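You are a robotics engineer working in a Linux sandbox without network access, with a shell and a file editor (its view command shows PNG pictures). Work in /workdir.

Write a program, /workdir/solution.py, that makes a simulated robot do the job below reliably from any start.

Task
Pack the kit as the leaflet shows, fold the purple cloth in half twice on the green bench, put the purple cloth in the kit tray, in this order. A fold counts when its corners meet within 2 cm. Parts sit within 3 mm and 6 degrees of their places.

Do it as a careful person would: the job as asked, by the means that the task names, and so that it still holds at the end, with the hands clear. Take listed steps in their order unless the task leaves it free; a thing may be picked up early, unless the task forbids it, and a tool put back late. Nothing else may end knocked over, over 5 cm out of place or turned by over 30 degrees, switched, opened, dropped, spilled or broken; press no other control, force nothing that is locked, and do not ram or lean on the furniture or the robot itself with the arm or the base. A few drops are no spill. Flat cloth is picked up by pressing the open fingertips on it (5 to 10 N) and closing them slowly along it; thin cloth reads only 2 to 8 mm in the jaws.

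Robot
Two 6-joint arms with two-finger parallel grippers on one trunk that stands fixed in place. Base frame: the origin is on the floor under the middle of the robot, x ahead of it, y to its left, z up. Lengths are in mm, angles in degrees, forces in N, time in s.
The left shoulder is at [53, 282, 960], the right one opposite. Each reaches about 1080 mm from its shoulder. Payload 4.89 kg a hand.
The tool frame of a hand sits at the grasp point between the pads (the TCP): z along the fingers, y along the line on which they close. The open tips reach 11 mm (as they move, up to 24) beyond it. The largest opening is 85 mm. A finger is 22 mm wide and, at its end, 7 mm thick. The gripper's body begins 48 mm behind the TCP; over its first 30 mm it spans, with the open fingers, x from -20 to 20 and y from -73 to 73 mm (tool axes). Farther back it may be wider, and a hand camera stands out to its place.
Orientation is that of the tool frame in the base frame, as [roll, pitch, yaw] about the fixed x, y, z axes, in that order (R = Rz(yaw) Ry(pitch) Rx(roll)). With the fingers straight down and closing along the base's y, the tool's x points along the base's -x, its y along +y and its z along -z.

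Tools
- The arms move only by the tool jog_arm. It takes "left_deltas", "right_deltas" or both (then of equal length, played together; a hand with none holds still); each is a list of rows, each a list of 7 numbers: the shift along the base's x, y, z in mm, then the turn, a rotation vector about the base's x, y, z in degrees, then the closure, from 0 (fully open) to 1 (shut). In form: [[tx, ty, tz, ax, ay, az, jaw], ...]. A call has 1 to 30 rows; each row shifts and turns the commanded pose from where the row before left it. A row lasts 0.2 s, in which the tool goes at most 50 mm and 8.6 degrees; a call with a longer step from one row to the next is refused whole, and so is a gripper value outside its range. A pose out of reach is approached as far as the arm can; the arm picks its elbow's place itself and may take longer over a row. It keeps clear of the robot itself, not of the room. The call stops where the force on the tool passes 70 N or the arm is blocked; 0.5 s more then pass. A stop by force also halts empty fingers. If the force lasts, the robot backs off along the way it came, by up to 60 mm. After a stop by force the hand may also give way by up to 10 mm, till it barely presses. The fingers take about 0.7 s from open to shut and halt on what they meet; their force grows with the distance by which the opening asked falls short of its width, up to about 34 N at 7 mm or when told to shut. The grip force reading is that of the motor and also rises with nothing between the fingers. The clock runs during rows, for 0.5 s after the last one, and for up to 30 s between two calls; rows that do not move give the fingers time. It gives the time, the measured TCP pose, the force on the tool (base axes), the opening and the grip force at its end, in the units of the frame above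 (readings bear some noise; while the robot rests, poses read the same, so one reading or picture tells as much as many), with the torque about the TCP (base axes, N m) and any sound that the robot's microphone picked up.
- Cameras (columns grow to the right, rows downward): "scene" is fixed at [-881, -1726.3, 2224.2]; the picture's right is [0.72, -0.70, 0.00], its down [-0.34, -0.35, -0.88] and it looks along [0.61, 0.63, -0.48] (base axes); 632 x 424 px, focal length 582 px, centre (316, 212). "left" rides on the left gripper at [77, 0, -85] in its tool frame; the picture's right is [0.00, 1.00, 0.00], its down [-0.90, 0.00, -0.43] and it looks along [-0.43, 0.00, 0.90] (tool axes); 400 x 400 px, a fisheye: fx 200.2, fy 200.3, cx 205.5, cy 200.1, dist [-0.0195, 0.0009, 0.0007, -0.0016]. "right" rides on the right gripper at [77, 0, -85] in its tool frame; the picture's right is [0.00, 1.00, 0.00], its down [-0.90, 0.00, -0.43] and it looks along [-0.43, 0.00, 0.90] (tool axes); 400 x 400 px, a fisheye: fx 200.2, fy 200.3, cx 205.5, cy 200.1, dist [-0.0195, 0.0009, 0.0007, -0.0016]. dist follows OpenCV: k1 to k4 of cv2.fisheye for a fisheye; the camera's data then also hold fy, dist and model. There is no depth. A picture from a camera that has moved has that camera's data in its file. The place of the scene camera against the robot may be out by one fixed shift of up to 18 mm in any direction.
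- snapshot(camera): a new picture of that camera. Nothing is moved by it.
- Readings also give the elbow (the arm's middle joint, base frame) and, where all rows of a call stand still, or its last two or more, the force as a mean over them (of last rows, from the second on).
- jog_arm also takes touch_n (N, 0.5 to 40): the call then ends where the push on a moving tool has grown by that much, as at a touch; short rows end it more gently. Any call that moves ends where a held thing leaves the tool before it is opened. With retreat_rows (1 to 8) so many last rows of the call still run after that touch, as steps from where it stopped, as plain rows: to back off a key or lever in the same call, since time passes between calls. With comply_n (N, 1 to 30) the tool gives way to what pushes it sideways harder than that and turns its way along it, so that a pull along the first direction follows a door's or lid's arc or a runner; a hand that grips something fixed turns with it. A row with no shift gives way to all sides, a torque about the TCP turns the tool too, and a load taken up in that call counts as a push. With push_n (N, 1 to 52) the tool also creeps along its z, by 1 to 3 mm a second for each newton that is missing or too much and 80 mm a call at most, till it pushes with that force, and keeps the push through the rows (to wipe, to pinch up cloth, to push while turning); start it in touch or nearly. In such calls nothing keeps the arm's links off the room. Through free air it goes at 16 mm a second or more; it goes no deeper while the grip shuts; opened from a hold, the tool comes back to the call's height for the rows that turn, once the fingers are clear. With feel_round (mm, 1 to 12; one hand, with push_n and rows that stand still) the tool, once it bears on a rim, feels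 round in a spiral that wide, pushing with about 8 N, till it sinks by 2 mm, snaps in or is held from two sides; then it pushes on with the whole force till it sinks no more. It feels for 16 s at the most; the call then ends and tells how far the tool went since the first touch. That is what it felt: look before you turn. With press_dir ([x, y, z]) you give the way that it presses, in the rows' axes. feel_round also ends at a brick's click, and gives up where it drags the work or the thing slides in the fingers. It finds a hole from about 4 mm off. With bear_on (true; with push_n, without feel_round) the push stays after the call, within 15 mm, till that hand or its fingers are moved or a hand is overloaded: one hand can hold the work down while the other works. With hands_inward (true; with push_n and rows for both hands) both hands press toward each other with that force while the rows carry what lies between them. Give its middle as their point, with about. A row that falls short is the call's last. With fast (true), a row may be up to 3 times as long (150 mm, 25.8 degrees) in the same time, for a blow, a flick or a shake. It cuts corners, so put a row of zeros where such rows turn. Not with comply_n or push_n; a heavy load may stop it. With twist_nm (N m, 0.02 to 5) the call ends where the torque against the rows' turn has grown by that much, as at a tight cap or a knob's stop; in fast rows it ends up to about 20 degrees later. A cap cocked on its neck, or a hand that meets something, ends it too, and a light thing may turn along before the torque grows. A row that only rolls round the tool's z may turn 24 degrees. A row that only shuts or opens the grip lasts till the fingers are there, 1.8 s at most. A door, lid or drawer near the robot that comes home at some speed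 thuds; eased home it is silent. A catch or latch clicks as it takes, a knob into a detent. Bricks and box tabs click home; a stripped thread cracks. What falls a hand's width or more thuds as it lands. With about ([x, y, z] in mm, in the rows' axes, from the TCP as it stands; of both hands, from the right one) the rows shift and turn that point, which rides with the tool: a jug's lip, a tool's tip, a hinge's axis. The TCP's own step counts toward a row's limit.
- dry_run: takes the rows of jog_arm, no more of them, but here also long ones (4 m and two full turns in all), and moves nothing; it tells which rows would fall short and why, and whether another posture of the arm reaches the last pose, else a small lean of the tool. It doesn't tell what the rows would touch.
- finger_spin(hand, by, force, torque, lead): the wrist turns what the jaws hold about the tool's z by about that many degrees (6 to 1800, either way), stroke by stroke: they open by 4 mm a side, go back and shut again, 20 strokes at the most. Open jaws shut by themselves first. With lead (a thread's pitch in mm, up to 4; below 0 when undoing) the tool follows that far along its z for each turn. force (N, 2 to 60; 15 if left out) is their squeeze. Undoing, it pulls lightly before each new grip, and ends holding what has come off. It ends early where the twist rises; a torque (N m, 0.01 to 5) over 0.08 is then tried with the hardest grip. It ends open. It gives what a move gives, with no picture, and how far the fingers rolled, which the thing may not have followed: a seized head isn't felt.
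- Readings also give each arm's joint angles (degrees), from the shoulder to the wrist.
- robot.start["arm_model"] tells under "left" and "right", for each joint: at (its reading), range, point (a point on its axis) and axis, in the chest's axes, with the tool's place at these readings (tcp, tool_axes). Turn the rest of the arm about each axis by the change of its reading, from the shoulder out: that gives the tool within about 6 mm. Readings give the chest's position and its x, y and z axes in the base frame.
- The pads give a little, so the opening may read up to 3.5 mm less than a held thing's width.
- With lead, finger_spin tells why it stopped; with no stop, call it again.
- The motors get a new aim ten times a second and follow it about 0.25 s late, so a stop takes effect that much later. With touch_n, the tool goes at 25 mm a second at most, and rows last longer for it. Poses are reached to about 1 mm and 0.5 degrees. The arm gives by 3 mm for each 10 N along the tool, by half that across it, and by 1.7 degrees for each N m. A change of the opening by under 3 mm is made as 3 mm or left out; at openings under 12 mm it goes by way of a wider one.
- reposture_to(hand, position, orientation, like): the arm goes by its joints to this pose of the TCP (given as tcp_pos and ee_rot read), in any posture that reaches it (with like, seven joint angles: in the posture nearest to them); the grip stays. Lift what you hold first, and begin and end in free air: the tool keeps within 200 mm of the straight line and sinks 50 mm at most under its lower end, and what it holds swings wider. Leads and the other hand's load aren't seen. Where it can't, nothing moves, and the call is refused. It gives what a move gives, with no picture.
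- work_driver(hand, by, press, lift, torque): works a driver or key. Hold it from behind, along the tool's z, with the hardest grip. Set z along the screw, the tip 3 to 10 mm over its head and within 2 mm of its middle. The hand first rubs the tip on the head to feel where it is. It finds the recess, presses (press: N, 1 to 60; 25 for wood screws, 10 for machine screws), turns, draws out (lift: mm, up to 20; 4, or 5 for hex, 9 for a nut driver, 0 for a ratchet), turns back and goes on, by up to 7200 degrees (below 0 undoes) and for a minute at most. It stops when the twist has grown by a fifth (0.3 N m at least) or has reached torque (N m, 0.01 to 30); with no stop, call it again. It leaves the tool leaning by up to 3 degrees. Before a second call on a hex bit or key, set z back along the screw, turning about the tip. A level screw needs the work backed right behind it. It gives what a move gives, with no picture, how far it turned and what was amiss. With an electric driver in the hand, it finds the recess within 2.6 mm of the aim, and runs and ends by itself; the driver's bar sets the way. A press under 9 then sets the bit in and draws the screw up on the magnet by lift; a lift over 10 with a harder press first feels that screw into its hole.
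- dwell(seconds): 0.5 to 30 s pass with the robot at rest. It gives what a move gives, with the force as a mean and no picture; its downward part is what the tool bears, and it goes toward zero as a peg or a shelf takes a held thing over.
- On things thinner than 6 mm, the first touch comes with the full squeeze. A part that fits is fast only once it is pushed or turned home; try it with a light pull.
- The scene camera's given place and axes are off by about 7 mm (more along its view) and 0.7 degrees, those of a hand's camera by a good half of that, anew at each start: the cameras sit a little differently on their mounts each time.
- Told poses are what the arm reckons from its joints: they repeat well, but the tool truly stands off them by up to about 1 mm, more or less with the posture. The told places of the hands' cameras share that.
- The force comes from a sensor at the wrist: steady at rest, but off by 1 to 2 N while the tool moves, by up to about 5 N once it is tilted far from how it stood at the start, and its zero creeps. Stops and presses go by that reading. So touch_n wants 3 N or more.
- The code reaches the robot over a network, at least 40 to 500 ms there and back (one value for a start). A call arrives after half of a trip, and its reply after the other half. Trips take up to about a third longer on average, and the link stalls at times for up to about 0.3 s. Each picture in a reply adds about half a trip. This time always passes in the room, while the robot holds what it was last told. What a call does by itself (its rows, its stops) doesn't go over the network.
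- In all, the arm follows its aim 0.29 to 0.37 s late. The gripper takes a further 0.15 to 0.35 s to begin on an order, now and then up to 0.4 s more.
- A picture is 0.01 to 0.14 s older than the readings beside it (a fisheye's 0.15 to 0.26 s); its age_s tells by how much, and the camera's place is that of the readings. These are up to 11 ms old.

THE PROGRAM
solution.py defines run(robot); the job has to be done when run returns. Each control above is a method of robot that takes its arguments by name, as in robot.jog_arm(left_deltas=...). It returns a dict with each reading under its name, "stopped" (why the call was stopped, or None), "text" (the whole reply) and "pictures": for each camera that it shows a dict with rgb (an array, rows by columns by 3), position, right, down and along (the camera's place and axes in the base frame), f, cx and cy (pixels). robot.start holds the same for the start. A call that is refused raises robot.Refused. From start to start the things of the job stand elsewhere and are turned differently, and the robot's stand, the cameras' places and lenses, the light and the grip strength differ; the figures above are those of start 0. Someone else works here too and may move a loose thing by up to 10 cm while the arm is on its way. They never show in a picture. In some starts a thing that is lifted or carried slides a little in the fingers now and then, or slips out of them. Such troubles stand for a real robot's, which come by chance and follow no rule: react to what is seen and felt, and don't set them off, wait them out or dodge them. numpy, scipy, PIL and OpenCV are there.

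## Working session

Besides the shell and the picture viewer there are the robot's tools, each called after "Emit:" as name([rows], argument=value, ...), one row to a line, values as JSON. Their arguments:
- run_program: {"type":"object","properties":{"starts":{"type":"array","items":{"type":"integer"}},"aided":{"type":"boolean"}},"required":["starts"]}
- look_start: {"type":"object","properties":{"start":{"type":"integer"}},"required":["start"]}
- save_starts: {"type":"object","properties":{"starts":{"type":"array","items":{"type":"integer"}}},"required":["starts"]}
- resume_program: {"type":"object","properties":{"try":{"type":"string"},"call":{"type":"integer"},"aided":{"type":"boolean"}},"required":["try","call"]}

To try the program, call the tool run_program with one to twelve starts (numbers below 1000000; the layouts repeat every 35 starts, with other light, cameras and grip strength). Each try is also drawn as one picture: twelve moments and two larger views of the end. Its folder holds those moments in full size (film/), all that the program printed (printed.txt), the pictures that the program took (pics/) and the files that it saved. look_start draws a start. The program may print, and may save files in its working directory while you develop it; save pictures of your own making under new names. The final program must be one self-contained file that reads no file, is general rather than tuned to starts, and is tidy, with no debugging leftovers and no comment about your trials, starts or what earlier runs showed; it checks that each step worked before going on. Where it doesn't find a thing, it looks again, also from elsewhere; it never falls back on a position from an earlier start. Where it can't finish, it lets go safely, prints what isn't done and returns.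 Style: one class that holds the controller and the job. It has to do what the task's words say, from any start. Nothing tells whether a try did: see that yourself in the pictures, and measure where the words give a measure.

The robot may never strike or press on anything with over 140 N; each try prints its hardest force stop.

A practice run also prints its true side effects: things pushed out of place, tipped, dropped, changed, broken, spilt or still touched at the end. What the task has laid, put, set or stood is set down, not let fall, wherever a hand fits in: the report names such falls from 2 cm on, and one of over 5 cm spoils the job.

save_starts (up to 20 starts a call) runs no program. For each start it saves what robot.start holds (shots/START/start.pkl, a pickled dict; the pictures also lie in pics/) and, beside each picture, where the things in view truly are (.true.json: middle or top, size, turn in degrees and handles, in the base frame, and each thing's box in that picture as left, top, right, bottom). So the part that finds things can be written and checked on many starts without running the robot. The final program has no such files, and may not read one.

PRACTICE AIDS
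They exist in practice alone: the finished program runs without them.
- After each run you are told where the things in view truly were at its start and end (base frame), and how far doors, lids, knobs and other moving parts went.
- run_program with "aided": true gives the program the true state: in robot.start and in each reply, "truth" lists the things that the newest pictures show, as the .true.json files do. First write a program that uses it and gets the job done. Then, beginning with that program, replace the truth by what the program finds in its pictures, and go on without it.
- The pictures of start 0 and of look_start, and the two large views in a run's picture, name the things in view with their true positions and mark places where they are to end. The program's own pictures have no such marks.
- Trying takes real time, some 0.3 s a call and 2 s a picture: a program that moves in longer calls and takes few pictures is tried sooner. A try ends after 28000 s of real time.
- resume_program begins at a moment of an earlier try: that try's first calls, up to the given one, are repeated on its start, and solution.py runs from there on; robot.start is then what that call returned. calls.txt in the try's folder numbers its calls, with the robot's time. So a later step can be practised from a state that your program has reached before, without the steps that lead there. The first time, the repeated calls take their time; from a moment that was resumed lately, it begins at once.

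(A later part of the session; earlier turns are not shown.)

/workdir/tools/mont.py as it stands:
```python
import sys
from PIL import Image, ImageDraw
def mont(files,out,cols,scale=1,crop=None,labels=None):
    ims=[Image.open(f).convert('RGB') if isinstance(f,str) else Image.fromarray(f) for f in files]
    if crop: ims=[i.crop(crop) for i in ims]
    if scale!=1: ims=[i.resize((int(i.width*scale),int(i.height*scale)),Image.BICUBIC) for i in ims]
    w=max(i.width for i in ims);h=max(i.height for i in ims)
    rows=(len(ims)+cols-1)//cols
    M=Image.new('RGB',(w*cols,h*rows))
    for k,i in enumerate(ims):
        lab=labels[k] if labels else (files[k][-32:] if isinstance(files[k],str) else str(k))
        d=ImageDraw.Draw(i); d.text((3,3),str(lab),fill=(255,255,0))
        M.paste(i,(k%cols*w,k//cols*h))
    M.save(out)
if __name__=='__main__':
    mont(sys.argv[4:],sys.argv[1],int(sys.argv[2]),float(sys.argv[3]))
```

View /workdir/tmp/a.png

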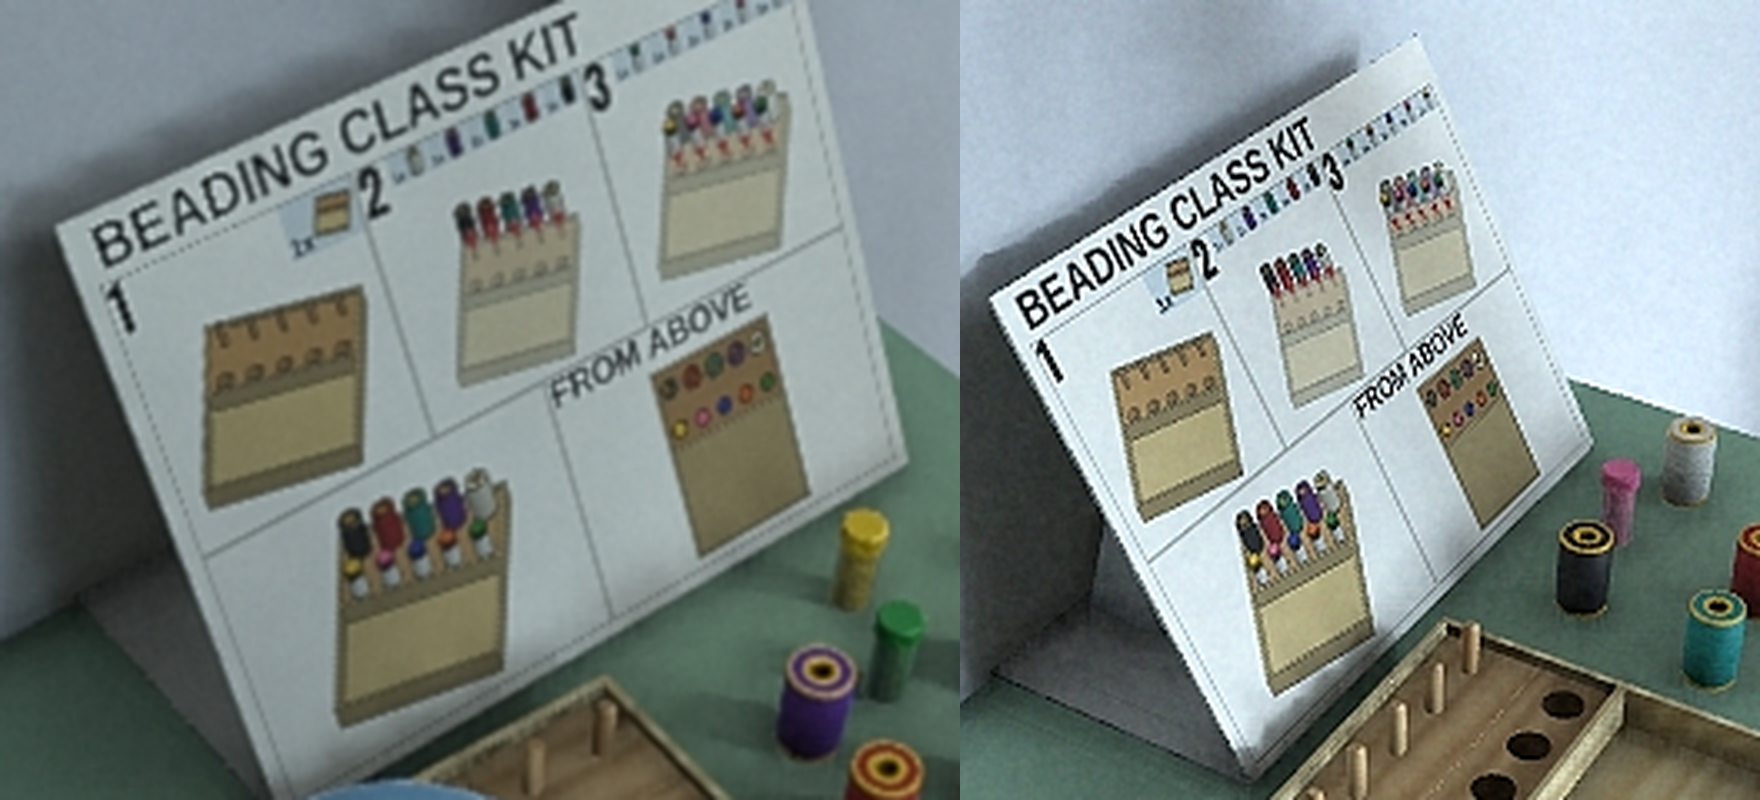

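View /workdir/tmp/b.png

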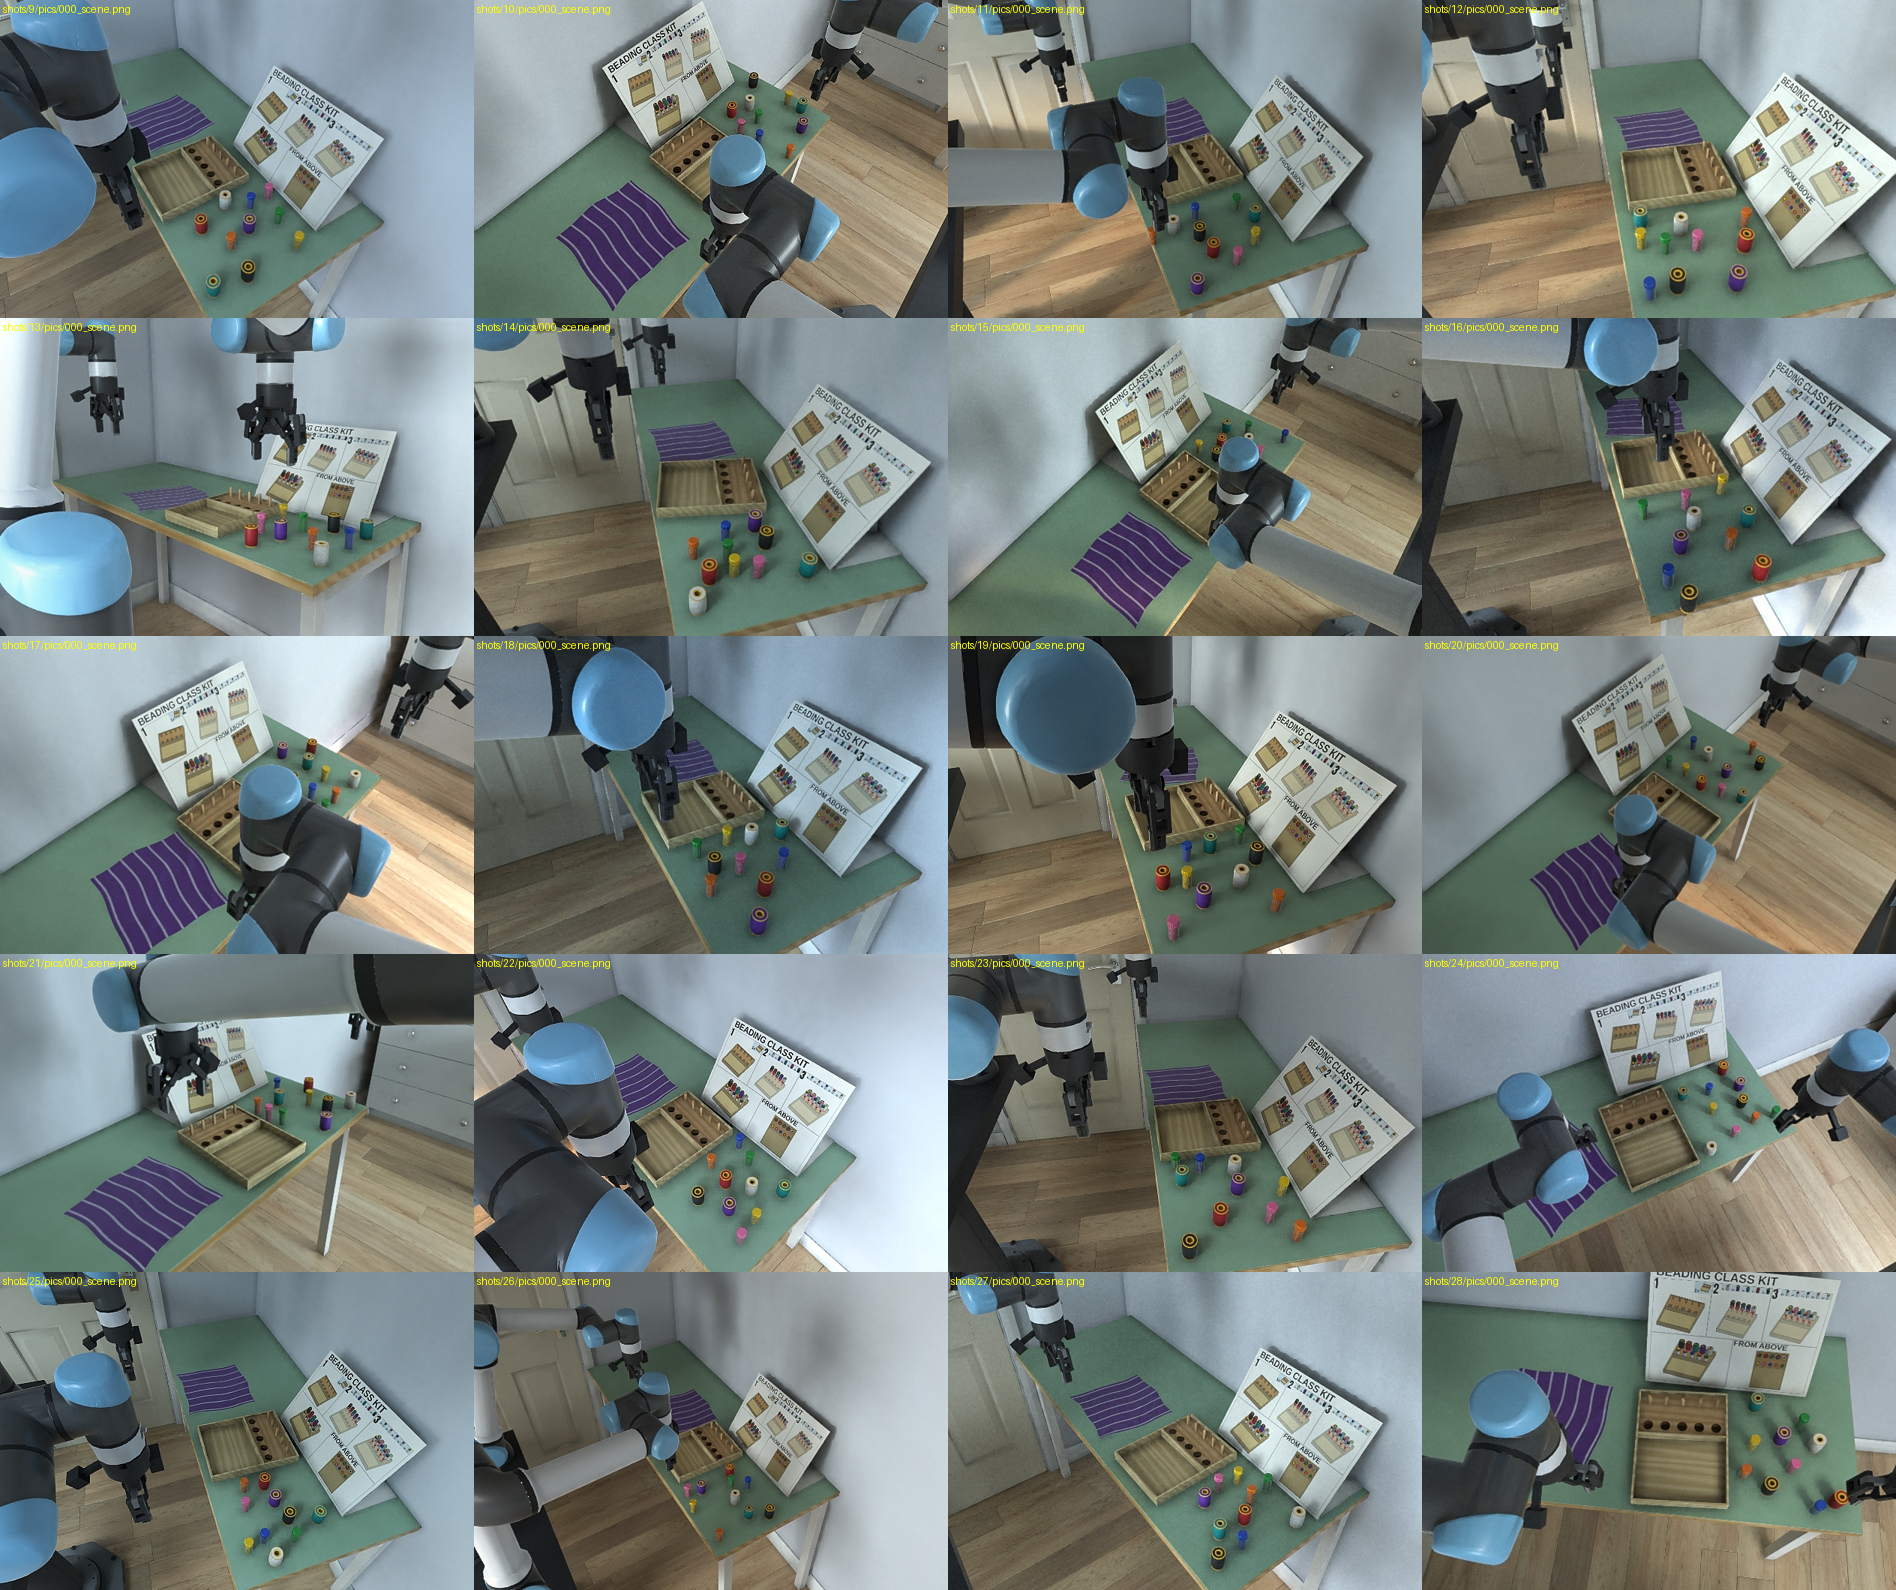

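Emit:
look_start(start=31)

```text
time: 0.0
left_tcp_pos: [650.5, 285.3, 1035.4]
left_ee_rot: [180.0, 0.0, -180.0]
left_contact_force: [0.0, 0.0, 0.0]
left_wrist_torque: [0.0, 0.0, 0.0]
left_finger_gap: 85.1
left_grip_force: 0.1
left_joint angles: [0.0, 14.9, 0.0, 88.8, 103.7, 90.0, 0.0]
left_elbow: [170.1, 412.8, 1370.9]
right_tcp_pos: [611.0, -205.1, 989.8]
right_ee_rot: [180.0, 0.0, 179.9]
right_contact_force: [0.0, 0.0, 0.0]
right_wrist_torque: [0.0, 0.0, 0.0]
right_finger_gap: 85.1
right_grip_force: 0.1
right_joint angles: [8.2, 14.9, 0.0, 95.8, 110.7, 90.0, 8.3]
right_elbow: [166.9, -397.1, 1371.3]
chest position: [-0.1, 0.1, 959.9]
chest axes: [[1.0, -0.0004, 0.0], [0.0004, 1.0, 0.0], [0.0, 0.0, 1.0]]
pictures: runs/003_start31/pics/000_scene.png, runs/003_start31/pics/000_right.png, runs/003_start31/pics/000_left.png
```

```bash
cd /workdir; python3 tools/mont.py tmp/b.png 3 1.2 shots/31/pics/000_{scene,right,left}.png runs/003_start31/pics/000_{scene,right,left}.png; python3 - <<'E'
import json,numpy as np,pickle
mind=[]
for s in range(35):
    T={}
    for c in ('scene','left','right'):
        for t in json.load(open(f'shots/{s}/pics/000_{c}.true.json'))['things']:
            T[t['name']+('^' if 'top' in t else '')]=t
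    P=np.array([t['centre'][:2] for n,t in T.items() if 'spool' in n or 'tube' in n])
    D=np.linalg.norm(P[:,None]-P[None],axis=2)+np.eye(len(P))*999
    c=np.array(T['purple cloth']['corners'])[:,:2]
    e=np.roll(c,-1,0)-c
    st=pickle.load(open(f'shots/{s}/start.pkl','rb'))
    tr=T['kit tray']; a=np.radians(tr['yaw']); R=np.array([[np.cos(a),np.sin(a)],[-np.sin(a),np.cos(a)]])
    L=(P-tr['centre'][:2])@R.T
    cl=(c-tr['centre'][:2])@R.T
    print(s,'mind',D.min().round(),'x',P[:,0].min(),P[:,0].max(),'y',P[:,1].min(),P[:,1].max(),'trayclr',(np.abs(L[:,0]).min()-112).round(),'cloth',np.linalg.norm(e,axis=1).round(),np.degrees(np.arctan2(e[0,1],e[0,0])).round(),'cx',c[:,0].min(),c[:,0].max(),'cy',c[:,1].min(),c[:,1].max(),'clr',(np.abs(cl[:,0]).min()-112).round(), st['chest position'][2], np.round(st['right_tcp_pos']))
E
```

```text
0 mind 61.0 x 606.0 898.0 y -300.0 -48.0 trayclr 56.0 cloth [257. 265. 261. 264.] 81.0 cx 650.0 950.0 cy 244.0 545.0 clr 6.0 959.9 [ 631. -252. 1011.]
1 mind 58.0 x 680.0 943.0 y -253.0 -59.0 trayclr 49.0 cloth [264. 259. 265. 260.] 5.0 cx 691.0 984.0 cy 269.0 551.0 clr 57.0 960.0 [ 547. -125. 1083.]
2 mind 48.0 x 657.0 888.0 y -304.0 -40.0 trayclr 39.0 cloth [259. 265. 260. 264.] 83.0 cx 695.0 988.0 cy 272.0 568.0 clr 49.0 960.0 [ 608. -233. 1058.]
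3 mind 53.0 x 636.0 904.0 y -263.0 -52.0 trayclr 51.0 cloth [264. 259. 264. 260.] 16.0 cx 661.0 990.0 cy 234.0 553.0 clr 13.0 960.2 [ 542. -142. 1088.]
4 mind 57.0 x 697.0 878.0 y -282.0 -77.0 trayclr 93.0 cloth [264. 258. 265. 261.] 5.0 cx 644.0 935.0 cy 306.0 585.0 clr 66.0 960.0 [ 528. -189. 1044.]
5 mind 54.0 x 659.0 881.0 y -291.0 -41.0 trayclr 47.0 cloth [259. 264. 260. 263.] 89.0 cx 641.0 907.0 cy 317.0 586.0 clr 80.0 959.9 [ 586. -122. 1075.]
6 mind 46.0 x 694.0 945.0 y -367.0 -123.0 trayclr 70.0 cloth [262. 260. 265. 259.] 3.0 cx 701.0 986.0 cy 231.0 504.0 clr 62.0 960.1 [ 623. -268. 1004.]
7 mind 59.0 x 704.0 937.0 y -355.0 -112.0 trayclr 50.0 cloth [259. 264. 260. 264.] 75.0 cx 702.0 1022.0 cy 196.0 521.0 clr 26.0 960.1 [ 562. -280. 1040.]
8 mind 48.0 x 669.0 890.0 y -343.0 -98.0 trayclr 49.0 cloth [260. 265. 260. 264.] 72.0 cx 679.0 1009.0 cy 205.0 540.0 clr 35.0 960.1 [ 678. -289. 1074.]
9 mind 64.0 x 643.0 919.0 y -266.0 -53.0 trayclr 43.0 cloth [264. 259. 264. 260.] 6.0 cx 669.0 966.0 cy 272.0 558.0 clr 60.0 960.0 [ 529. -185. 1079.]
10 mind 56.0 x 622.0 895.0 y -344.0 -136.0 trayclr 61.0 cloth [260. 264. 260. 263.] 85.0 cx 677.0 960.0 cy 225.0 511.0 clr 82.0 959.9 [ 608. -227.  994.]
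11 mind 64.0 x 654.0 949.0 y -352.0 -130.0 trayclr 76.0 cloth [264. 258. 265. 260.] 1.0 cx 721.0 996.0 cy 211.0 475.0 clr 36.0 960.0 [ 625. -312. 1026.]
12 mind 57.0 x 691.0 956.0 y -255.0 -45.0 trayclr 49.0 cloth [264. 258. 264. 259.] 2.0 cx 701.0 981.0 cy 233.0 502.0 clr 5.0 960.0 [ 536. -162. 1059.]
13 mind 67.0 x 671.0 915.0 y -291.0 -48.0 trayclr 51.0 cloth [258. 265. 260. 264.] 72.0 cx 619.0 948.0 cy 249.0 582.0 clr 22.0 960.0 [ 584. -239. 1001.]
14 mind 46.0 x 654.0 904.0 y -327.0 -143.0 trayclr 60.0 cloth [264. 260. 265. 260.] 2.0 cx 637.0 914.0 cy 203.0 470.0 clr 23.0 959.8 [ 533. -173. 1058.]
15 mind 60.0 x 669.0 888.0 y -292.0 -75.0 trayclr 44.0 cloth [258. 265. 260. 263.] 88.0 cx 666.0 938.0 cy 259.0 534.0 clr 55.0 960.1 [ 701. -263.  982.]
16 mind 65.0 x 653.0 888.0 y -389.0 -96.0 trayclr 35.0 cloth [257. 264. 260. 263.] 83.0 cx 624.0 917.0 cy 216.0 514.0 clr 53.0 960.0 [ 662. -219. 1026.]
17 mind 58.0 x 651.0 897.0 y -277.0 -53.0 trayclr 64.0 cloth [258. 265. 260. 263.] 79.0 cx 658.0 964.0 cy 250.0 559.0 clr 15.0 960.0 [ 540. -150. 1091.]
18 mind 60.0 x 713.0 967.0 y -330.0 -86.0 trayclr 46.0 cloth [258. 264. 259. 263.] 81.0 cx 717.0 1016.0 cy 219.0 520.0 clr 40.0 959.9 [ 611. -204. 1044.]
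19 mind 54.0 x 649.0 906.0 y -223.0 -8.0 trayclr 51.0 cloth [260. 264. 260. 263.] 72.0 cx 651.0 979.0 cy 307.0 640.0 clr 40.0 960.0 [ 615. -214. 1046.]
20 mind 67.0 x 678.0 953.0 y -354.0 -111.0 trayclr 67.0 cloth [259. 265. 260. 263.] 79.0 cx 689.0 995.0 cy 236.0 545.0 clr 56.0 959.6 [ 707. -286. 1020.]
21 mind 47.0 x 638.0 888.0 y -346.0 -103.0 trayclr 45.0 cloth [264. 259. 264. 260.] 6.0 cx 635.0 929.0 cy 233.0 516.0 clr 57.0 960.1 [ 612. -277. 1027.]
22 mind 65.0 x 701.0 913.0 y -324.0 -116.0 trayclr 46.0 cloth [259. 265. 260. 263.] 89.0 cx 675.0 942.0 cy 209.0 478.0 clr 60.0 960.0 [ 521. -207. 1088.]
23 mind 52.0 x 701.0 958.0 y -339.0 -90.0 trayclr 31.0 cloth [263. 257. 265. 259.] 2.0 cx 657.0 934.0 cy 187.0 452.0 clr 22.0 960.1 [ 524. -198. 1036.]
24 mind 65.0 x 658.0 899.0 y -292.0 -46.0 trayclr 49.0 cloth [263. 258. 264. 260.] 20.0 cx 615.0 955.0 cy 239.0 570.0 clr 13.0 959.9 [ 569. -189. 1024.]
25 mind 49.0 x 710.0 925.0 y -347.0 -125.0 trayclr 54.0 cloth [264. 259. 265. 261.] -1.0 cx 666.0 933.0 cy 244.0 508.0 clr 91.0 960.1 [ 506. -241. 1035.]
26 mind 53.0 x 626.0 857.0 y -342.0 -100.0 trayclr 59.0 cloth [260. 265. 261. 263.] 86.0 cx 710.0 991.0 cy 206.0 489.0 clr 25.0 960.1 [ 530. -184. 1077.]
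27 mind 61.0 x 661.0 920.0 y -240.0 -29.0 trayclr 55.0 cloth [259. 265. 259. 263.] 86.0 cx 640.0 920.0 cy 327.0 609.0 clr 75.0 960.0 [ 420. -568. 1088.]
28 mind 54.0 x 695.0 951.0 y -326.0 -111.0 trayclr 38.0 cloth [260. 265. 260. 264.] 83.0 cx 712.0 1005.0 cy 233.0 529.0 clr 71.0 959.8 [ 630. -277. 1071.]
29 mind 67.0 x 637.0 910.0 y -286.0 -73.0 trayclr 70.0 cloth [263. 260. 265. 259.] 2.0 cx 654.0 931.0 cy 280.0 547.0 clr 53.0 960.0 [ 586. -196. 1074.]
30 mind 63.0 x 639.0 920.0 y -360.0 -102.0 trayclr 56.0 cloth [257. 264. 260. 262.] 88.0 cx 655.0 924.0 cy 233.0 502.0 clr 59.0 960.0 [ 624. -312. 1035.]
31 mind 58.0 x 726.0 958.0 y -336.0 -102.0 trayclr 41.0 cloth [264. 259. 265. 260.] -1.0 cx 676.0 941.0 cy 271.0 536.0 clr 87.0 959.9 [ 611. -205.  990.]
32 mind 62.0 x 690.0 915.0 y -296.0 -71.0 trayclr 50.0 cloth [258. 264. 260. 264.] 89.0 cx 707.0 975.0 cy 289.0 559.0 clr 86.0 960.0 [ 509. -235. 1044.]
33 mind 58.0 x 671.0 937.0 y -364.0 -130.0 trayclr 93.0 cloth [264. 259. 265. 260.] 1.0 cx 697.0 972.0 cy 245.0 509.0 clr 58.0 959.9 [ 541. -245. 1006.]
34 mind 54.0 x 670.0 912.0 y -282.0 -37.0 trayclr 47.0 cloth [263. 259. 264. 260.] -1.0 cx 686.0 950.0 cy 262.0 527.0 clr 28.0 959.9 [ 412. -587.  987.]
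```

View /workdir/tmp/b.png

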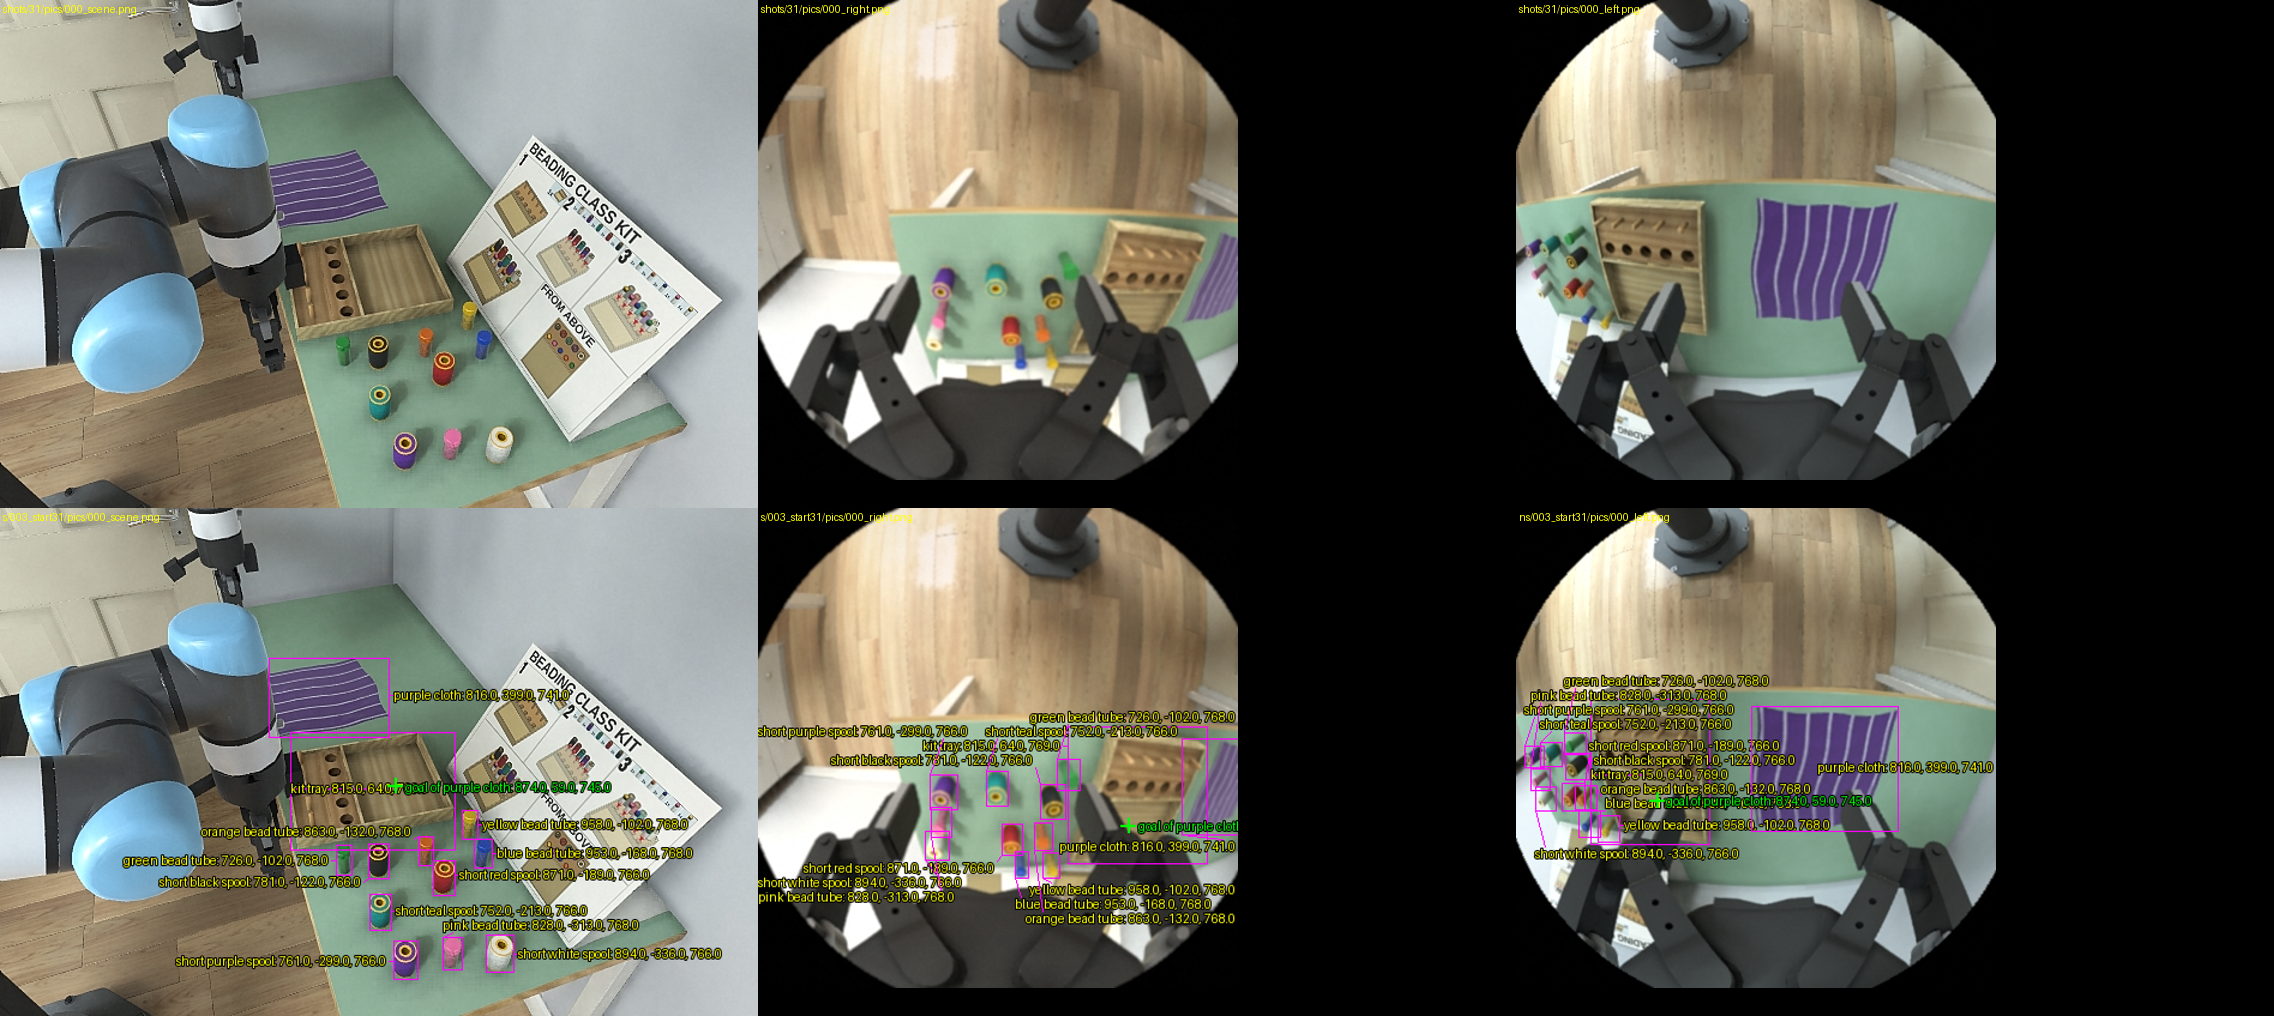

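```bash
cd /workdir; mkdir -p dev; cat > dev/base.py <<'E'
import numpy as np, pickle, time
from scipy.spatial.transform import Rotation as Rot
DOWN=np.diag([-1.,1.,-1.])
CAM=np.array([77.,0,-85.])
def rz(a): return Rot.from_euler('z',a,degrees=True).as_matrix()
def ry(a): return Rot.from_euler('y',a,degrees=True).as_matrix()
def rx(a): return Rot.from_euler('x',a,degrees=True).as_matrix()
class B:
    def __init__(s,robot):
        s.r=robot; s.last=robot.start; s.n=0
        s.cmd={h:s.pose(h) for h in ('left','right')}
        s.jaw={h:(0. if robot.start[h+'_finger_gap']>80 else 1-robot.start[h+'_finger_gap']/85) for h in ('left','right')}
    def pose(s,h):
        return np.array(s.last[h+'_tcp_pos']),Rot.from_euler('xyz',s.last[h+'_ee_rot'],degrees=True).as_matrix()
    def rows(s,h,p,R,jaw,step,turn,n=None):
        p0,R0=s.cmd[h]
        d=np.array(p)-p0; w=Rot.from_matrix(R@R0.T).as_rotvec(degrees=True)
        n=n or int(max(1,np.ceil(np.linalg.norm(d)/step),np.ceil(np.linalg.norm(w)/turn)))
        return [[*map(float,d/n),*map(float,w/n),float(jaw)] for _ in range(n)]
    def go(s,h,p=None,R=None,jaw=None,step=45,turn=8,n=None,**kw):
        p=s.cmd[h][0] if p is None else np.array(p,float); R=s.cmd[h][1] if R is None else R
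        jaw=s.jaw[h] if jaw is None else jaw
        rows=s.rows(h,p,R,jaw,step,turn,n)
        for i in range(0,len(rows),30):
            s.last=s.r.jog_arm(**{h+'_deltas':rows[i:i+30]},**kw)
            if s.last['stopped']: break
        s.jaw[h]=jaw
        s.cmd[h]=s.pose(h) if s.last['stopped'] or 'push_n' in kw else (p,R)
        q,Q=s.pose(h)
        print(f"go {h} t={s.last['time']:.1f} to {p.round(1)} at {q} dR {np.degrees(Rot.from_matrix(Q@R.T).magnitude()):.2f} F {s.last[h+'_contact_force']} gap {s.last[h+'_finger_gap']} gf {s.last[h+'_grip_force']} stop {s.last['stopped']} pics {list(s.last.get('pictures',{}))}")
        return s.last
    def snap(s,c,tag=''):
        r=s.r.snapshot(camera=c); s.n+=1
        d=dict(r['pictures'][c]); d['tag']=tag; d['cam']=c; d['truth']=r.get('truth')
        d['read']={k:v for k,v in s.last.items() if k not in('pictures','truth','text','arm_model')}
        pickle.dump(d,open(f'v{s.n:03d}_{c}_{tag}.pkl','wb'))
        return r
    def cam_at(s,h,c,R,**kw):
        return s.go(h,np.array(c)-R@CAM,R,**kw)
    def truth(s,name,r=None):
        for t in (r or s.r.start)['truth']:
            if t['name']==name and 'centre' in t: return t
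E
cat > dev/e1.py <<'E'
def run(robot):
    b=B(robot)
    print(robot.start['truth'])
    tr=np.array(b.truth('kit tray')['centre']); cl=np.array(b.truth('purple cloth')['centre'])
    r=b.go('left',[650,450,1050]); print(r['text']); print(r.keys())
    b.cam_at('left',[cl[0],cl[1],1100],ry(25.5)@DOWN); r=b.snap('left','cloth'); print(r['text']); print(r.keys())
    b.cam_at('right',[760,-170,1100],ry(25.5)@DOWN); b.snap('right','parts')
    b.cam_at('right',[760,-170,1000],ry(25.5)@DOWN); b.snap('right','parts')
    b.go('left',[600,550,1050],DOWN)
    b.cam_at('right',[800,-70,1050],ry(-10)@DOWN); b.snap('right','leaf')
    b.cam_at('right',[860,-110,960],ry(-10)@DOWN); b.snap('right','leaf')
    b.cam_at('right',[860,-110,960],ry(10)@DOWN); b.snap('right','leaf')
    b.cam_at('right',[tr[0],tr[1],1050],ry(25.5)@DOWN); b.snap('right','tray')
    b.cam_at('right',[tr[0]+70,tr[1],930],ry(25.5)@DOWN); b.snap('right','tray')
    b.cam_at('right',[tr[0]+20,tr[1],910],DOWN); b.snap('right','tray')
    b.go('right',jaw=1,n=5); b.snap('right','shut')
    b.snap('scene')
E
cat dev/base.py dev/e1.py > solution.py
```

```text
(no output)
```

Emit:
run_program(starts=[0], aided=true)

```text
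start 0: the program ran to its end; ended at 22 s after 23 calls; force stops 0; side effects: none; picture: runs/004_start0/film.png
truly, at the start (base frame, mm): kit tray middle [782.0, 114.0, 769.0], turned -85.0 degrees; short black spool middle [793.0, -98.0, 766.0], turned 95.0 degrees; short red spool middle [838.0, -203.0, 766.0], turned -81.0 degrees; short teal spool middle [898.0, -148.0, 766.0], turned 91.0 degrees; short purple spool middle [854.0, -48.0, 766.0], turned 89.0 degrees; short white spool middle [606.0, -250.0, 766.0], turned 70.0 degrees; yellow bead tube middle [650.0, -166.0, 768.0], turned -62.0 degrees; pink bead tube middle [778.0, -299.0, 768.0], turned 33.0 degrees; blue bead tube middle [736.0, -190.0, 768.0], turned -5.0 degrees; orange bead tube middle [874.0, -300.0, 768.0], turned 96.0 degrees; green bead tube middle [889.0, -236.0, 768.0], turned 24.0 degrees; purple cloth middle [805.0, 388.0, 741.0], its own corners [[689.0, 545.0, 741.0], [650.0, 287.0, 741.0], [910.0, 244.0, 741.0], [950.0, 498.0, 741.0]], 100% lying open; green bench top [875.0, 310.0, 740.0], turned -90.0 degrees; kit tray top [724.0, 109.0, 745.0], turned -85.0 degrees
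truly, at the end (base frame, mm): kit tray middle [782.0, 114.0, 769.0], turned -85.0 degrees; short black spool middle [793.0, -98.0, 766.0], turned 95.0 degrees; short red spool middle [838.0, -203.0, 766.0], turned -81.0 degrees; short teal spool middle [898.0, -148.0, 766.0], turned 91.0 degrees; short purple spool middle [854.0, -48.0, 766.0], turned 89.0 degrees; short white spool middle [606.0, -250.0, 766.0], turned 70.0 degrees; yellow bead tube middle [650.0, -166.0, 768.0], turned -62.0 degrees; pink bead tube middle [778.0, -299.0, 768.0], turned 33.0 degrees; blue bead tube middle [736.0, -190.0, 768.0], turned -5.0 degrees; orange bead tube middle [874.0, -300.0, 768.0], turned 96.0 degrees; green bead tube middle [889.0, -236.0, 768.0], turned 24.0 degrees; purple cloth middle [805.0, 388.0, 741.0], its own corners [[689.0, 545.0, 741.0], [650.0, 287.0, 741.0], [910.0, 244.0, 741.0], [950.0, 498.0, 741.0]], 100% lying open; green bench top [875.0, 310.0, 740.0], turned -90.0 degrees; kit tray top [724.0, 109.0, 745.0], turned -85.0 degrees; class kit leaflet middle [1053.0, -50.0, 873.0], turned -90.0 degrees
_gap: 85.3
left_grip_force: 0.0
left_joint angles: [-16.2, 12.4, 0.0, 89.8, 102.3, 89.8, -16.2]
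left_elbow: [150.0, 438.8, 1375.0]
right_tcp_pos: [630.8, -251.8, 1010.9]
right_ee_rot: [-180.0, 0.0, 180.0]
right_contact_force: [-0.1, -0.1, -0.5]
right_wrist_torque: [0.01, -0.01, -0.02]
right_finger_gap: 85.3
right_grip_force: 0.2
right_joint angles: [3.4, 14.5, 0.0, 93.2, 107.6, 90.0, 3.4]
right_elbow: [165.9, -406.9, 1371.9]
left joints allow a turn about the tool's z of: [160.0, -190.0]
chest position: [-0.0, 0.1, 959.9]
chest axes: [[1.0, 0.0001, 0.0], [-0.0001, 1.0, 0.0], [0.0, 0.0, 1.0]]
dict_keys(['stopped', 'text', 'time', 'left_tcp_pos', 'left_ee_rot', 'left_contact_force', 'left_wrist_torque', 'left_finger_gap', 'left_grip_force', 'left_joint angles', 'left_elbow', 'right_tcp_pos', 'right_ee_rot', 'right_contact_force', 'right_wrist_torque', 'right_finger_gap', 'right_grip_force', 'right_joint angles', 'right_elbow', "left joints allow a turn about the tool's z of", 'chest position', 'chest axes', 'truth', 'pictures'])
go left t=3.8 to [837.9 388.  990.1] at [826.3 391.2 991.6] dR 1.71 F [-0.3, 0.5, 0.3] gap 85.3 gf 0.0 stop None pics []
taken
dict_keys(['stopped', 'text', 'taken', 'truth', 'pictures'])
go right t=6.0 to [ 792.9 -170.   990.1] at [ 787.8 -171.7  990. ] dR 1.23 F [1.2, -1.2, -0.8] gap 85.3 gf 0.1 stop None pics []
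go right t=7.5 to [ 792.9 -170.   890.1] at [ 787.1 -171.6  890.1] dR 1.01 F [1.7, -0.8, -0.4] gap 85.3 gf 0.1 stop None pics []
go left t=10.1 to [ 600.  550. 1050.] at [ 587.8  553.6 1052.2] dR 2.00 F [-0.2, -0.2, -0.4] gap 85.3 gf 0.0 stop None pics []
go right t=11.9 to [890.6 -70.  979.7] at [884.5 -71.7 979.9] dR 0.92 F [-0.5, 0.3, 0.4] gap 85.3 gf 0.2 stop None pics []
go right t=13.4 to [ 950.6 -110.   889.7] at [ 944.5 -111.6  890.7] dR 1.03 F [-0.9, 0.5, 0.7] gap 85.3 gf 0.1 stop None pics []
go right t=14.7 to [ 921.1 -110.   862.9] at [ 933.6 -112.4  878.7] dR 13.60 F [0.2, 0.0, -0.2] gap 85.3 gf 0.0 stop None pics []
go right t=15.7 to [814.9 114.  940.1] at [ 926.9 -102.7  883.1] dR 28.60 F [-0.1, 0.3, 0.1] gap 85.3 gf 0.1 stop None pics []
go right t=16.8 to [884.9 114.  820.1] at [ 931.3 -103.7  871.8] dR 28.80 F [0.0, -0.1, 0.0] gap 85.3 gf 0.1 stop None pics []
go right t=18.6 to [879. 114. 825.] at [ 925.5 -104.8  876.3] dR 28.80 F [-1.5, 0.1, 1.1] gap 85.3 gf 0.0 stop None pics []
go right t=21.7 to [879. 114. 825.] at [ 925.5 -103.7  876.8] dR 28.80 F [-1.7, 0.4, 1.1] gap 0.0 gf 27.7 stop None pics []
```

```bash
cd /workdir; ls -R runs/004_start0 | head -60; cut -c1-400 runs/004_start0/calls.txt; cut -c1-300 runs/004_start0/printed.txt | head -20; python3 - <<'E'
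import pickle,glob
for f in sorted(glob.glob('runs/004_start0/**/*.pkl',recursive=True)):
    d=pickle.load(open(f,'rb')); print(f,{k:v for k,v in d['read'].items() if d['cam'] in k or not k.startswith(('left','right','chest'))})
E
```

```text
runs/004_start0:
calls.txt
film
film.png
pics
printed.txt
solution.py
v001_left_cloth.pkl
v002_right_parts.pkl
v003_right_parts.pkl
v004_right_leaf.pkl
v005_right_leaf.pkl
v006_right_leaf.pkl
v007_right_tray.pkl
v008_right_tray.pkl
v009_right_tray.pkl
v010_right_shut.pkl
v011_scene_.pkl

runs/004_start0/film:
00_0s.png
01_0s.png
02_6s.png
03_6s.png
04_12s.png
05_12s.png
06_17s.png
07_17s.png
08_22s.png
09_22s.png
10_22s.png
11_22s.png

runs/004_start0/pics:
000_left.json
000_left.png
000_right.json
000_right.png
000_scene.json
000_scene.png
003_left.json
003_left.png
006_right.json
006_right.png
008_right.json
008_right.png
012_right.json
012_right.png
014_right.json
014_right.png
016_right.json
016_right.png
018_right.json
018_right.png
020_right.json
020_right.png
023_right.json
023_right.png
025_right.json
025_right.png
1 1.7 s jog_arm
2 3.8 s jog_arm
3 3.9 s snapshot
4 6.0 s jog_arm
5 6.1 s snapshot
6 7.5 s jog_arm
7 7.6 s snapshot
8 10.1 s jog_arm
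9 11.9 s jog_arm
10 12.0 s snapshot
11 13.4 s jog_arm
12 13.5 s snapshot
13 14.7 s jog_arm
14 14.8 s snapshot
15 15.7 s jog_arm
16 15.8 s snapshot
17 16.8 s jog_arm
18 16.9 s snapshot
19 18.6 s jog_arm
20 18.7 s snapshot
21 21.7 s jog_arm
22 21.8 s snapshot
23 21.9 s snapshot
[{'name': 'kit tray', 'centre': [782.0, 114.0, 769.0], 'size': [224.0, 290.0, 58.0], 'yaw': -85.0, 'tilt': 0, 'foot_top_z': [740.0, 798.0]}, {'name': 'short black spool', 'centre': [793.0, -98.0, 766.0], 'size': [34.0, 34.0, 52.0], 'yaw': 95.0, 'tilt': 0, 'foot_top_z': [740.0, 792.0]}, {'name': 'sho
go left t=1.7 to [ 650.  450. 1050.] at [ 649.5  450.7 1049.9] dR 0.10 F [0.0, -0.8, -0.3] gap 85.3 gf 0.0 stop None pics []
time: 1.7
left_tcp_pos: [649.5, 450.7, 1049.9]
left_ee_rot: [-179.9, 0.1, -180.0]
left_contact_force: [0.0, -0.8, -0.3]
left_wrist_torque: [0.11, 0.0, -0.03]
left_finger_gap: 85.3
left_grip_force: 0.0
left_joint angles: [-16.2, 12.4, 0.0, 89.8, 102.3, 89.8, -16.2]
left_elbow: [150.0, 438.8, 1375.0]
right_tcp_pos: [630.8, -251.8, 1010.9]
right_ee_rot: [-180.0, 0.0, 180.0]
right_contact_force: [-0.1, -0.1, -0.5]
right_wrist_torque: [0.01, -0.01, -0.02]
right_finger_gap: 85.3
right_grip_force: 0.2
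right_joint angles: [3.4, 14.5, 0.0, 93.2, 107.6, 90.0, 3.4]
right_elbow: [165.9, -406.9, 1371.9]
left joints allow a turn about the tool's z of: [160.0, -190.0]
runs/004_start0/v001_left_cloth.pkl {'stopped': None, 'time': 3.8, 'left_tcp_pos': [826.3, 391.2, 991.6], 'left_ee_rot': [-179.9, -23.8, 179.8], 'left_contact_force': [-0.3, 0.5, 0.3], 'left_wrist_torque': [-0.08, -0.03, 0.01], 'left_finger_gap': 85.3, 'left_grip_force': 0.0, 'left_joint angles': [-7.0, 68.4, 0.0, 1.2, 45.9, 92.8, -6.6], 'left_elbow': [453.1, 460.9, 1115.9], 'left hand out of reach, approached as far as the arm can': 'row 5 (row 5: joint 3 at its end (1 is at the shoulder); short by 12.0 mm and 2.0 degrees)', "left joints allow a turn about the tool's z of": [160.0, -180.0]}
runs/004_start0/v002_right_parts.pkl {'stopped': None, 'time': 6.0, 'right_tcp_pos': [787.8, -171.7, 990.0], 'right_ee_rot': [-179.8, -24.3, -179.9], 'right_contact_force': [1.2, -1.2, -0.8], 'right_wrist_torque': [0.17, 0.24, -0.08], 'right_finger_gap': 85.3, 'right_grip_force': 0.1, 'right_joint angles': [7.8, 66.7, 0.0, 5.0, 47.5, 87.0, 7.1], 'right_elbow': [445.9, -360.1, 1127.9], 'right hand out of reach, approached as far as the arm can': 'row 5 (row 5: joint 3 at its end (1 is at the shoulder); short by 6.0 mm and 1.0 degrees)', "right joints allow a turn about the tool's z of": [160.0, -180.0]}
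runs/004_start0/v003_right_parts.pkl {'stopped': None, 'time': 7.5, 'right_tcp_pos': [787.1, -171.6, 890.1], 'right_ee_rot': [-179.9, -24.5, -179.9], 'right_contact_force': [1.7, -0.8, -0.4], 'right_wrist_torque': [0.14, 0.27, -0.06], 'right_finger_gap': 85.3, 'right_grip_force': 0.1, 'right_joint angles': [7.8, 60.9, 0.0, 31.4, 67.9, 86.9, 7.0], 'right_elbow': [427.0, -363.0, 1167.0], "right joints allow a turn about the tool's z of": [160.0, -180.0]}
runs/004_start0/v004_right_leaf.pkl {'stopped': None, 'time': 11.9, 'right_tcp_pos': [884.5, -71.7, 979.9], 'right_ee_rot': [-180.0, 10.9, -179.8], 'right_contact_force': [-0.5, 0.3, 0.4], 'right_wrist_torque': [-0.05, -0.07, -0.02], 'right_finger_gap': 85.3, 'right_grip_force': 0.2, 'right_joint angles': [15.0, 55.9, 0.0, 34.0, 100.5, 92.8, 14.6], 'right_elbow': [398.1, -322.2, 1197.9], "right joints allow a turn about the tool's z of": [160.0, -190.0]}
runs/004_start0/v005_right_leaf.pkl {'stopped': None, 'time': 13.4, 'right_tcp_pos': [944.5, -111.6, 890.7], 'right_ee_rot': [179.9, 11.0, -179.8], 'right_contact_force': [-0.9, 0.5, 0.7], 'right_wrist_torque': [-0.08, -0.11, -0.01], 'right_finger_gap': 85.3, 'right_grip_force': 0.1, 'right_joint angles': [11.5, 67.7, 0.0, 24.0, 102.5, 92.0, 11.1], 'right_elbow': [444.0, -334.8, 1121.2], "right joints allow a turn about the tool's z of": [160.0, -180.0]}
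runs/004_start0/v006_right_leaf.pkl {'stopped': None, 'time': 14.7, 'right_tcp_pos': [933.6, -112.4, 878.7], 'right_ee_rot': [180.0, 3.6, -179.8], 'right_contact_force': [0.2, 0.0, -0.2], 'right_wrist_torque': [0.01, 0.04, 0.01], 'right_finger_gap': 85.3, 'right_grip_force': 0.0, 'right_joint angles': [11.3, 77.2, 0.0, 4.0, 84.8, 90.7, 11.0], 'right_elbow': [465.0, -332.0, 1054.0], 'right hand out of reach, approached as far as the arm can': 'row 2 (row 2: joint 3 at its end (1 is at the shoulder); short by 11.0 mm and 6.0 degrees)', "right joints allow a turn about the tool's z of": [160.0, -180.0]}
runs/004_start0/v007_right_tray.pkl {'stopped': None, 'time': 15.7, 'right_tcp_pos': [926.9, -102.7, 883.1], 'right_ee_rot': [179.9, 3.1, -179.8], 'right_contact_force': [-0.1, 0.3, 0.1], 'right_wrist_torque': [-0.03, -0.01, 0.0], 'right_finger_gap': 85.3, 'right_grip_force': 0.1, 'right_joint angles': [11.9, 78.2, 0.0, 1.2, 82.4, 90.6, 11.6], 'right_elbow': [466.1, -327.0, 1047.0], 'right hand out of reach, approached as far as the arm can': 'row 1 (row 1: joint 3 at its end (1 is at the shoulder); short by 32.0 mm and 2.0 degrees)', "right joints allow a turn about the tool's z of": [160.0, -180.0]}
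runs/004_start0/v008_right_tray.pkl {'stopped': None, 'time': 16.8, 'right_tcp_pos': [931.3, -103.7, 871.8], 'right_ee_rot': [179.6, 3.3, -179.8], 'right_contact_force': [0.0, -0.1, 0.0], 'right_wrist_torque': [0.0, 0.01, 0.01], 'right_finger_gap': 85.3, 'right_grip_force': 0.1, 'right_joint angles': [11.7, 78.2, 0.0, 2.8, 84.4, 90.3, 11.5], 'right_elbow': [466.1, -329.1, 1047.0], 'right hand out of reach, approached as far as the arm can': 'row 1 (row 1: joint 3 at its end (1 is at the shoulder); short by 24.0 mm and 0.0 degrees)', "right joints allow a turn about the tool's z of": [160.0, -180.0]}
runs/004_start0/v009_right_tray.pkl {'stopped': None, 'time': 18.6, 'right_tcp_pos': [925.5, -104.8, 876.3], 'right_ee_rot': [180.0, 28.8, -179.7], 'right_contact_force': [-1.5, 0.1, 1.1], 'right_wrist_torque': [-0.04, -0.14, -0.01], 'right_finger_gap': 85.3, 'right_grip_force': 0.0, 'right_joint angles': [13.3, 56.2, 0.0, 57.1, 141.5, 96.2, 11.4], 'right_elbow': [402.0, -331.9, 1197.1], "right joints allow a turn about the tool's z of": [160.0, -180.0]}
runs/004_start0/v010_right_shut.pkl {'stopped': None, 'time': 21.7, 'right_tcp_pos': [925.5, -103.7, 876.8], 'right_ee_rot': [180.0, 28.8, -179.7], 'right_contact_force': [-1.7, 0.4, 1.1], 'right_mean force': [-1.82, 0.54, 1.2], 'right_wrist_torque': [-0.07, -0.17, -0.03], 'right_finger_gap': 0.0, 'right_grip_force': 27.7, 'right_joint angles': [13.3, 56.2, 0.0, 57.0, 141.4, 96.2, 11.5], 'right_elbow': [402.1, -331.9, 1195.9], "right joints allow a turn about the tool's z of": [160.0, -180.0]}
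runs/004_start0/v011_scene_.pkl {'stopped': None, 'time': 21.7}
```

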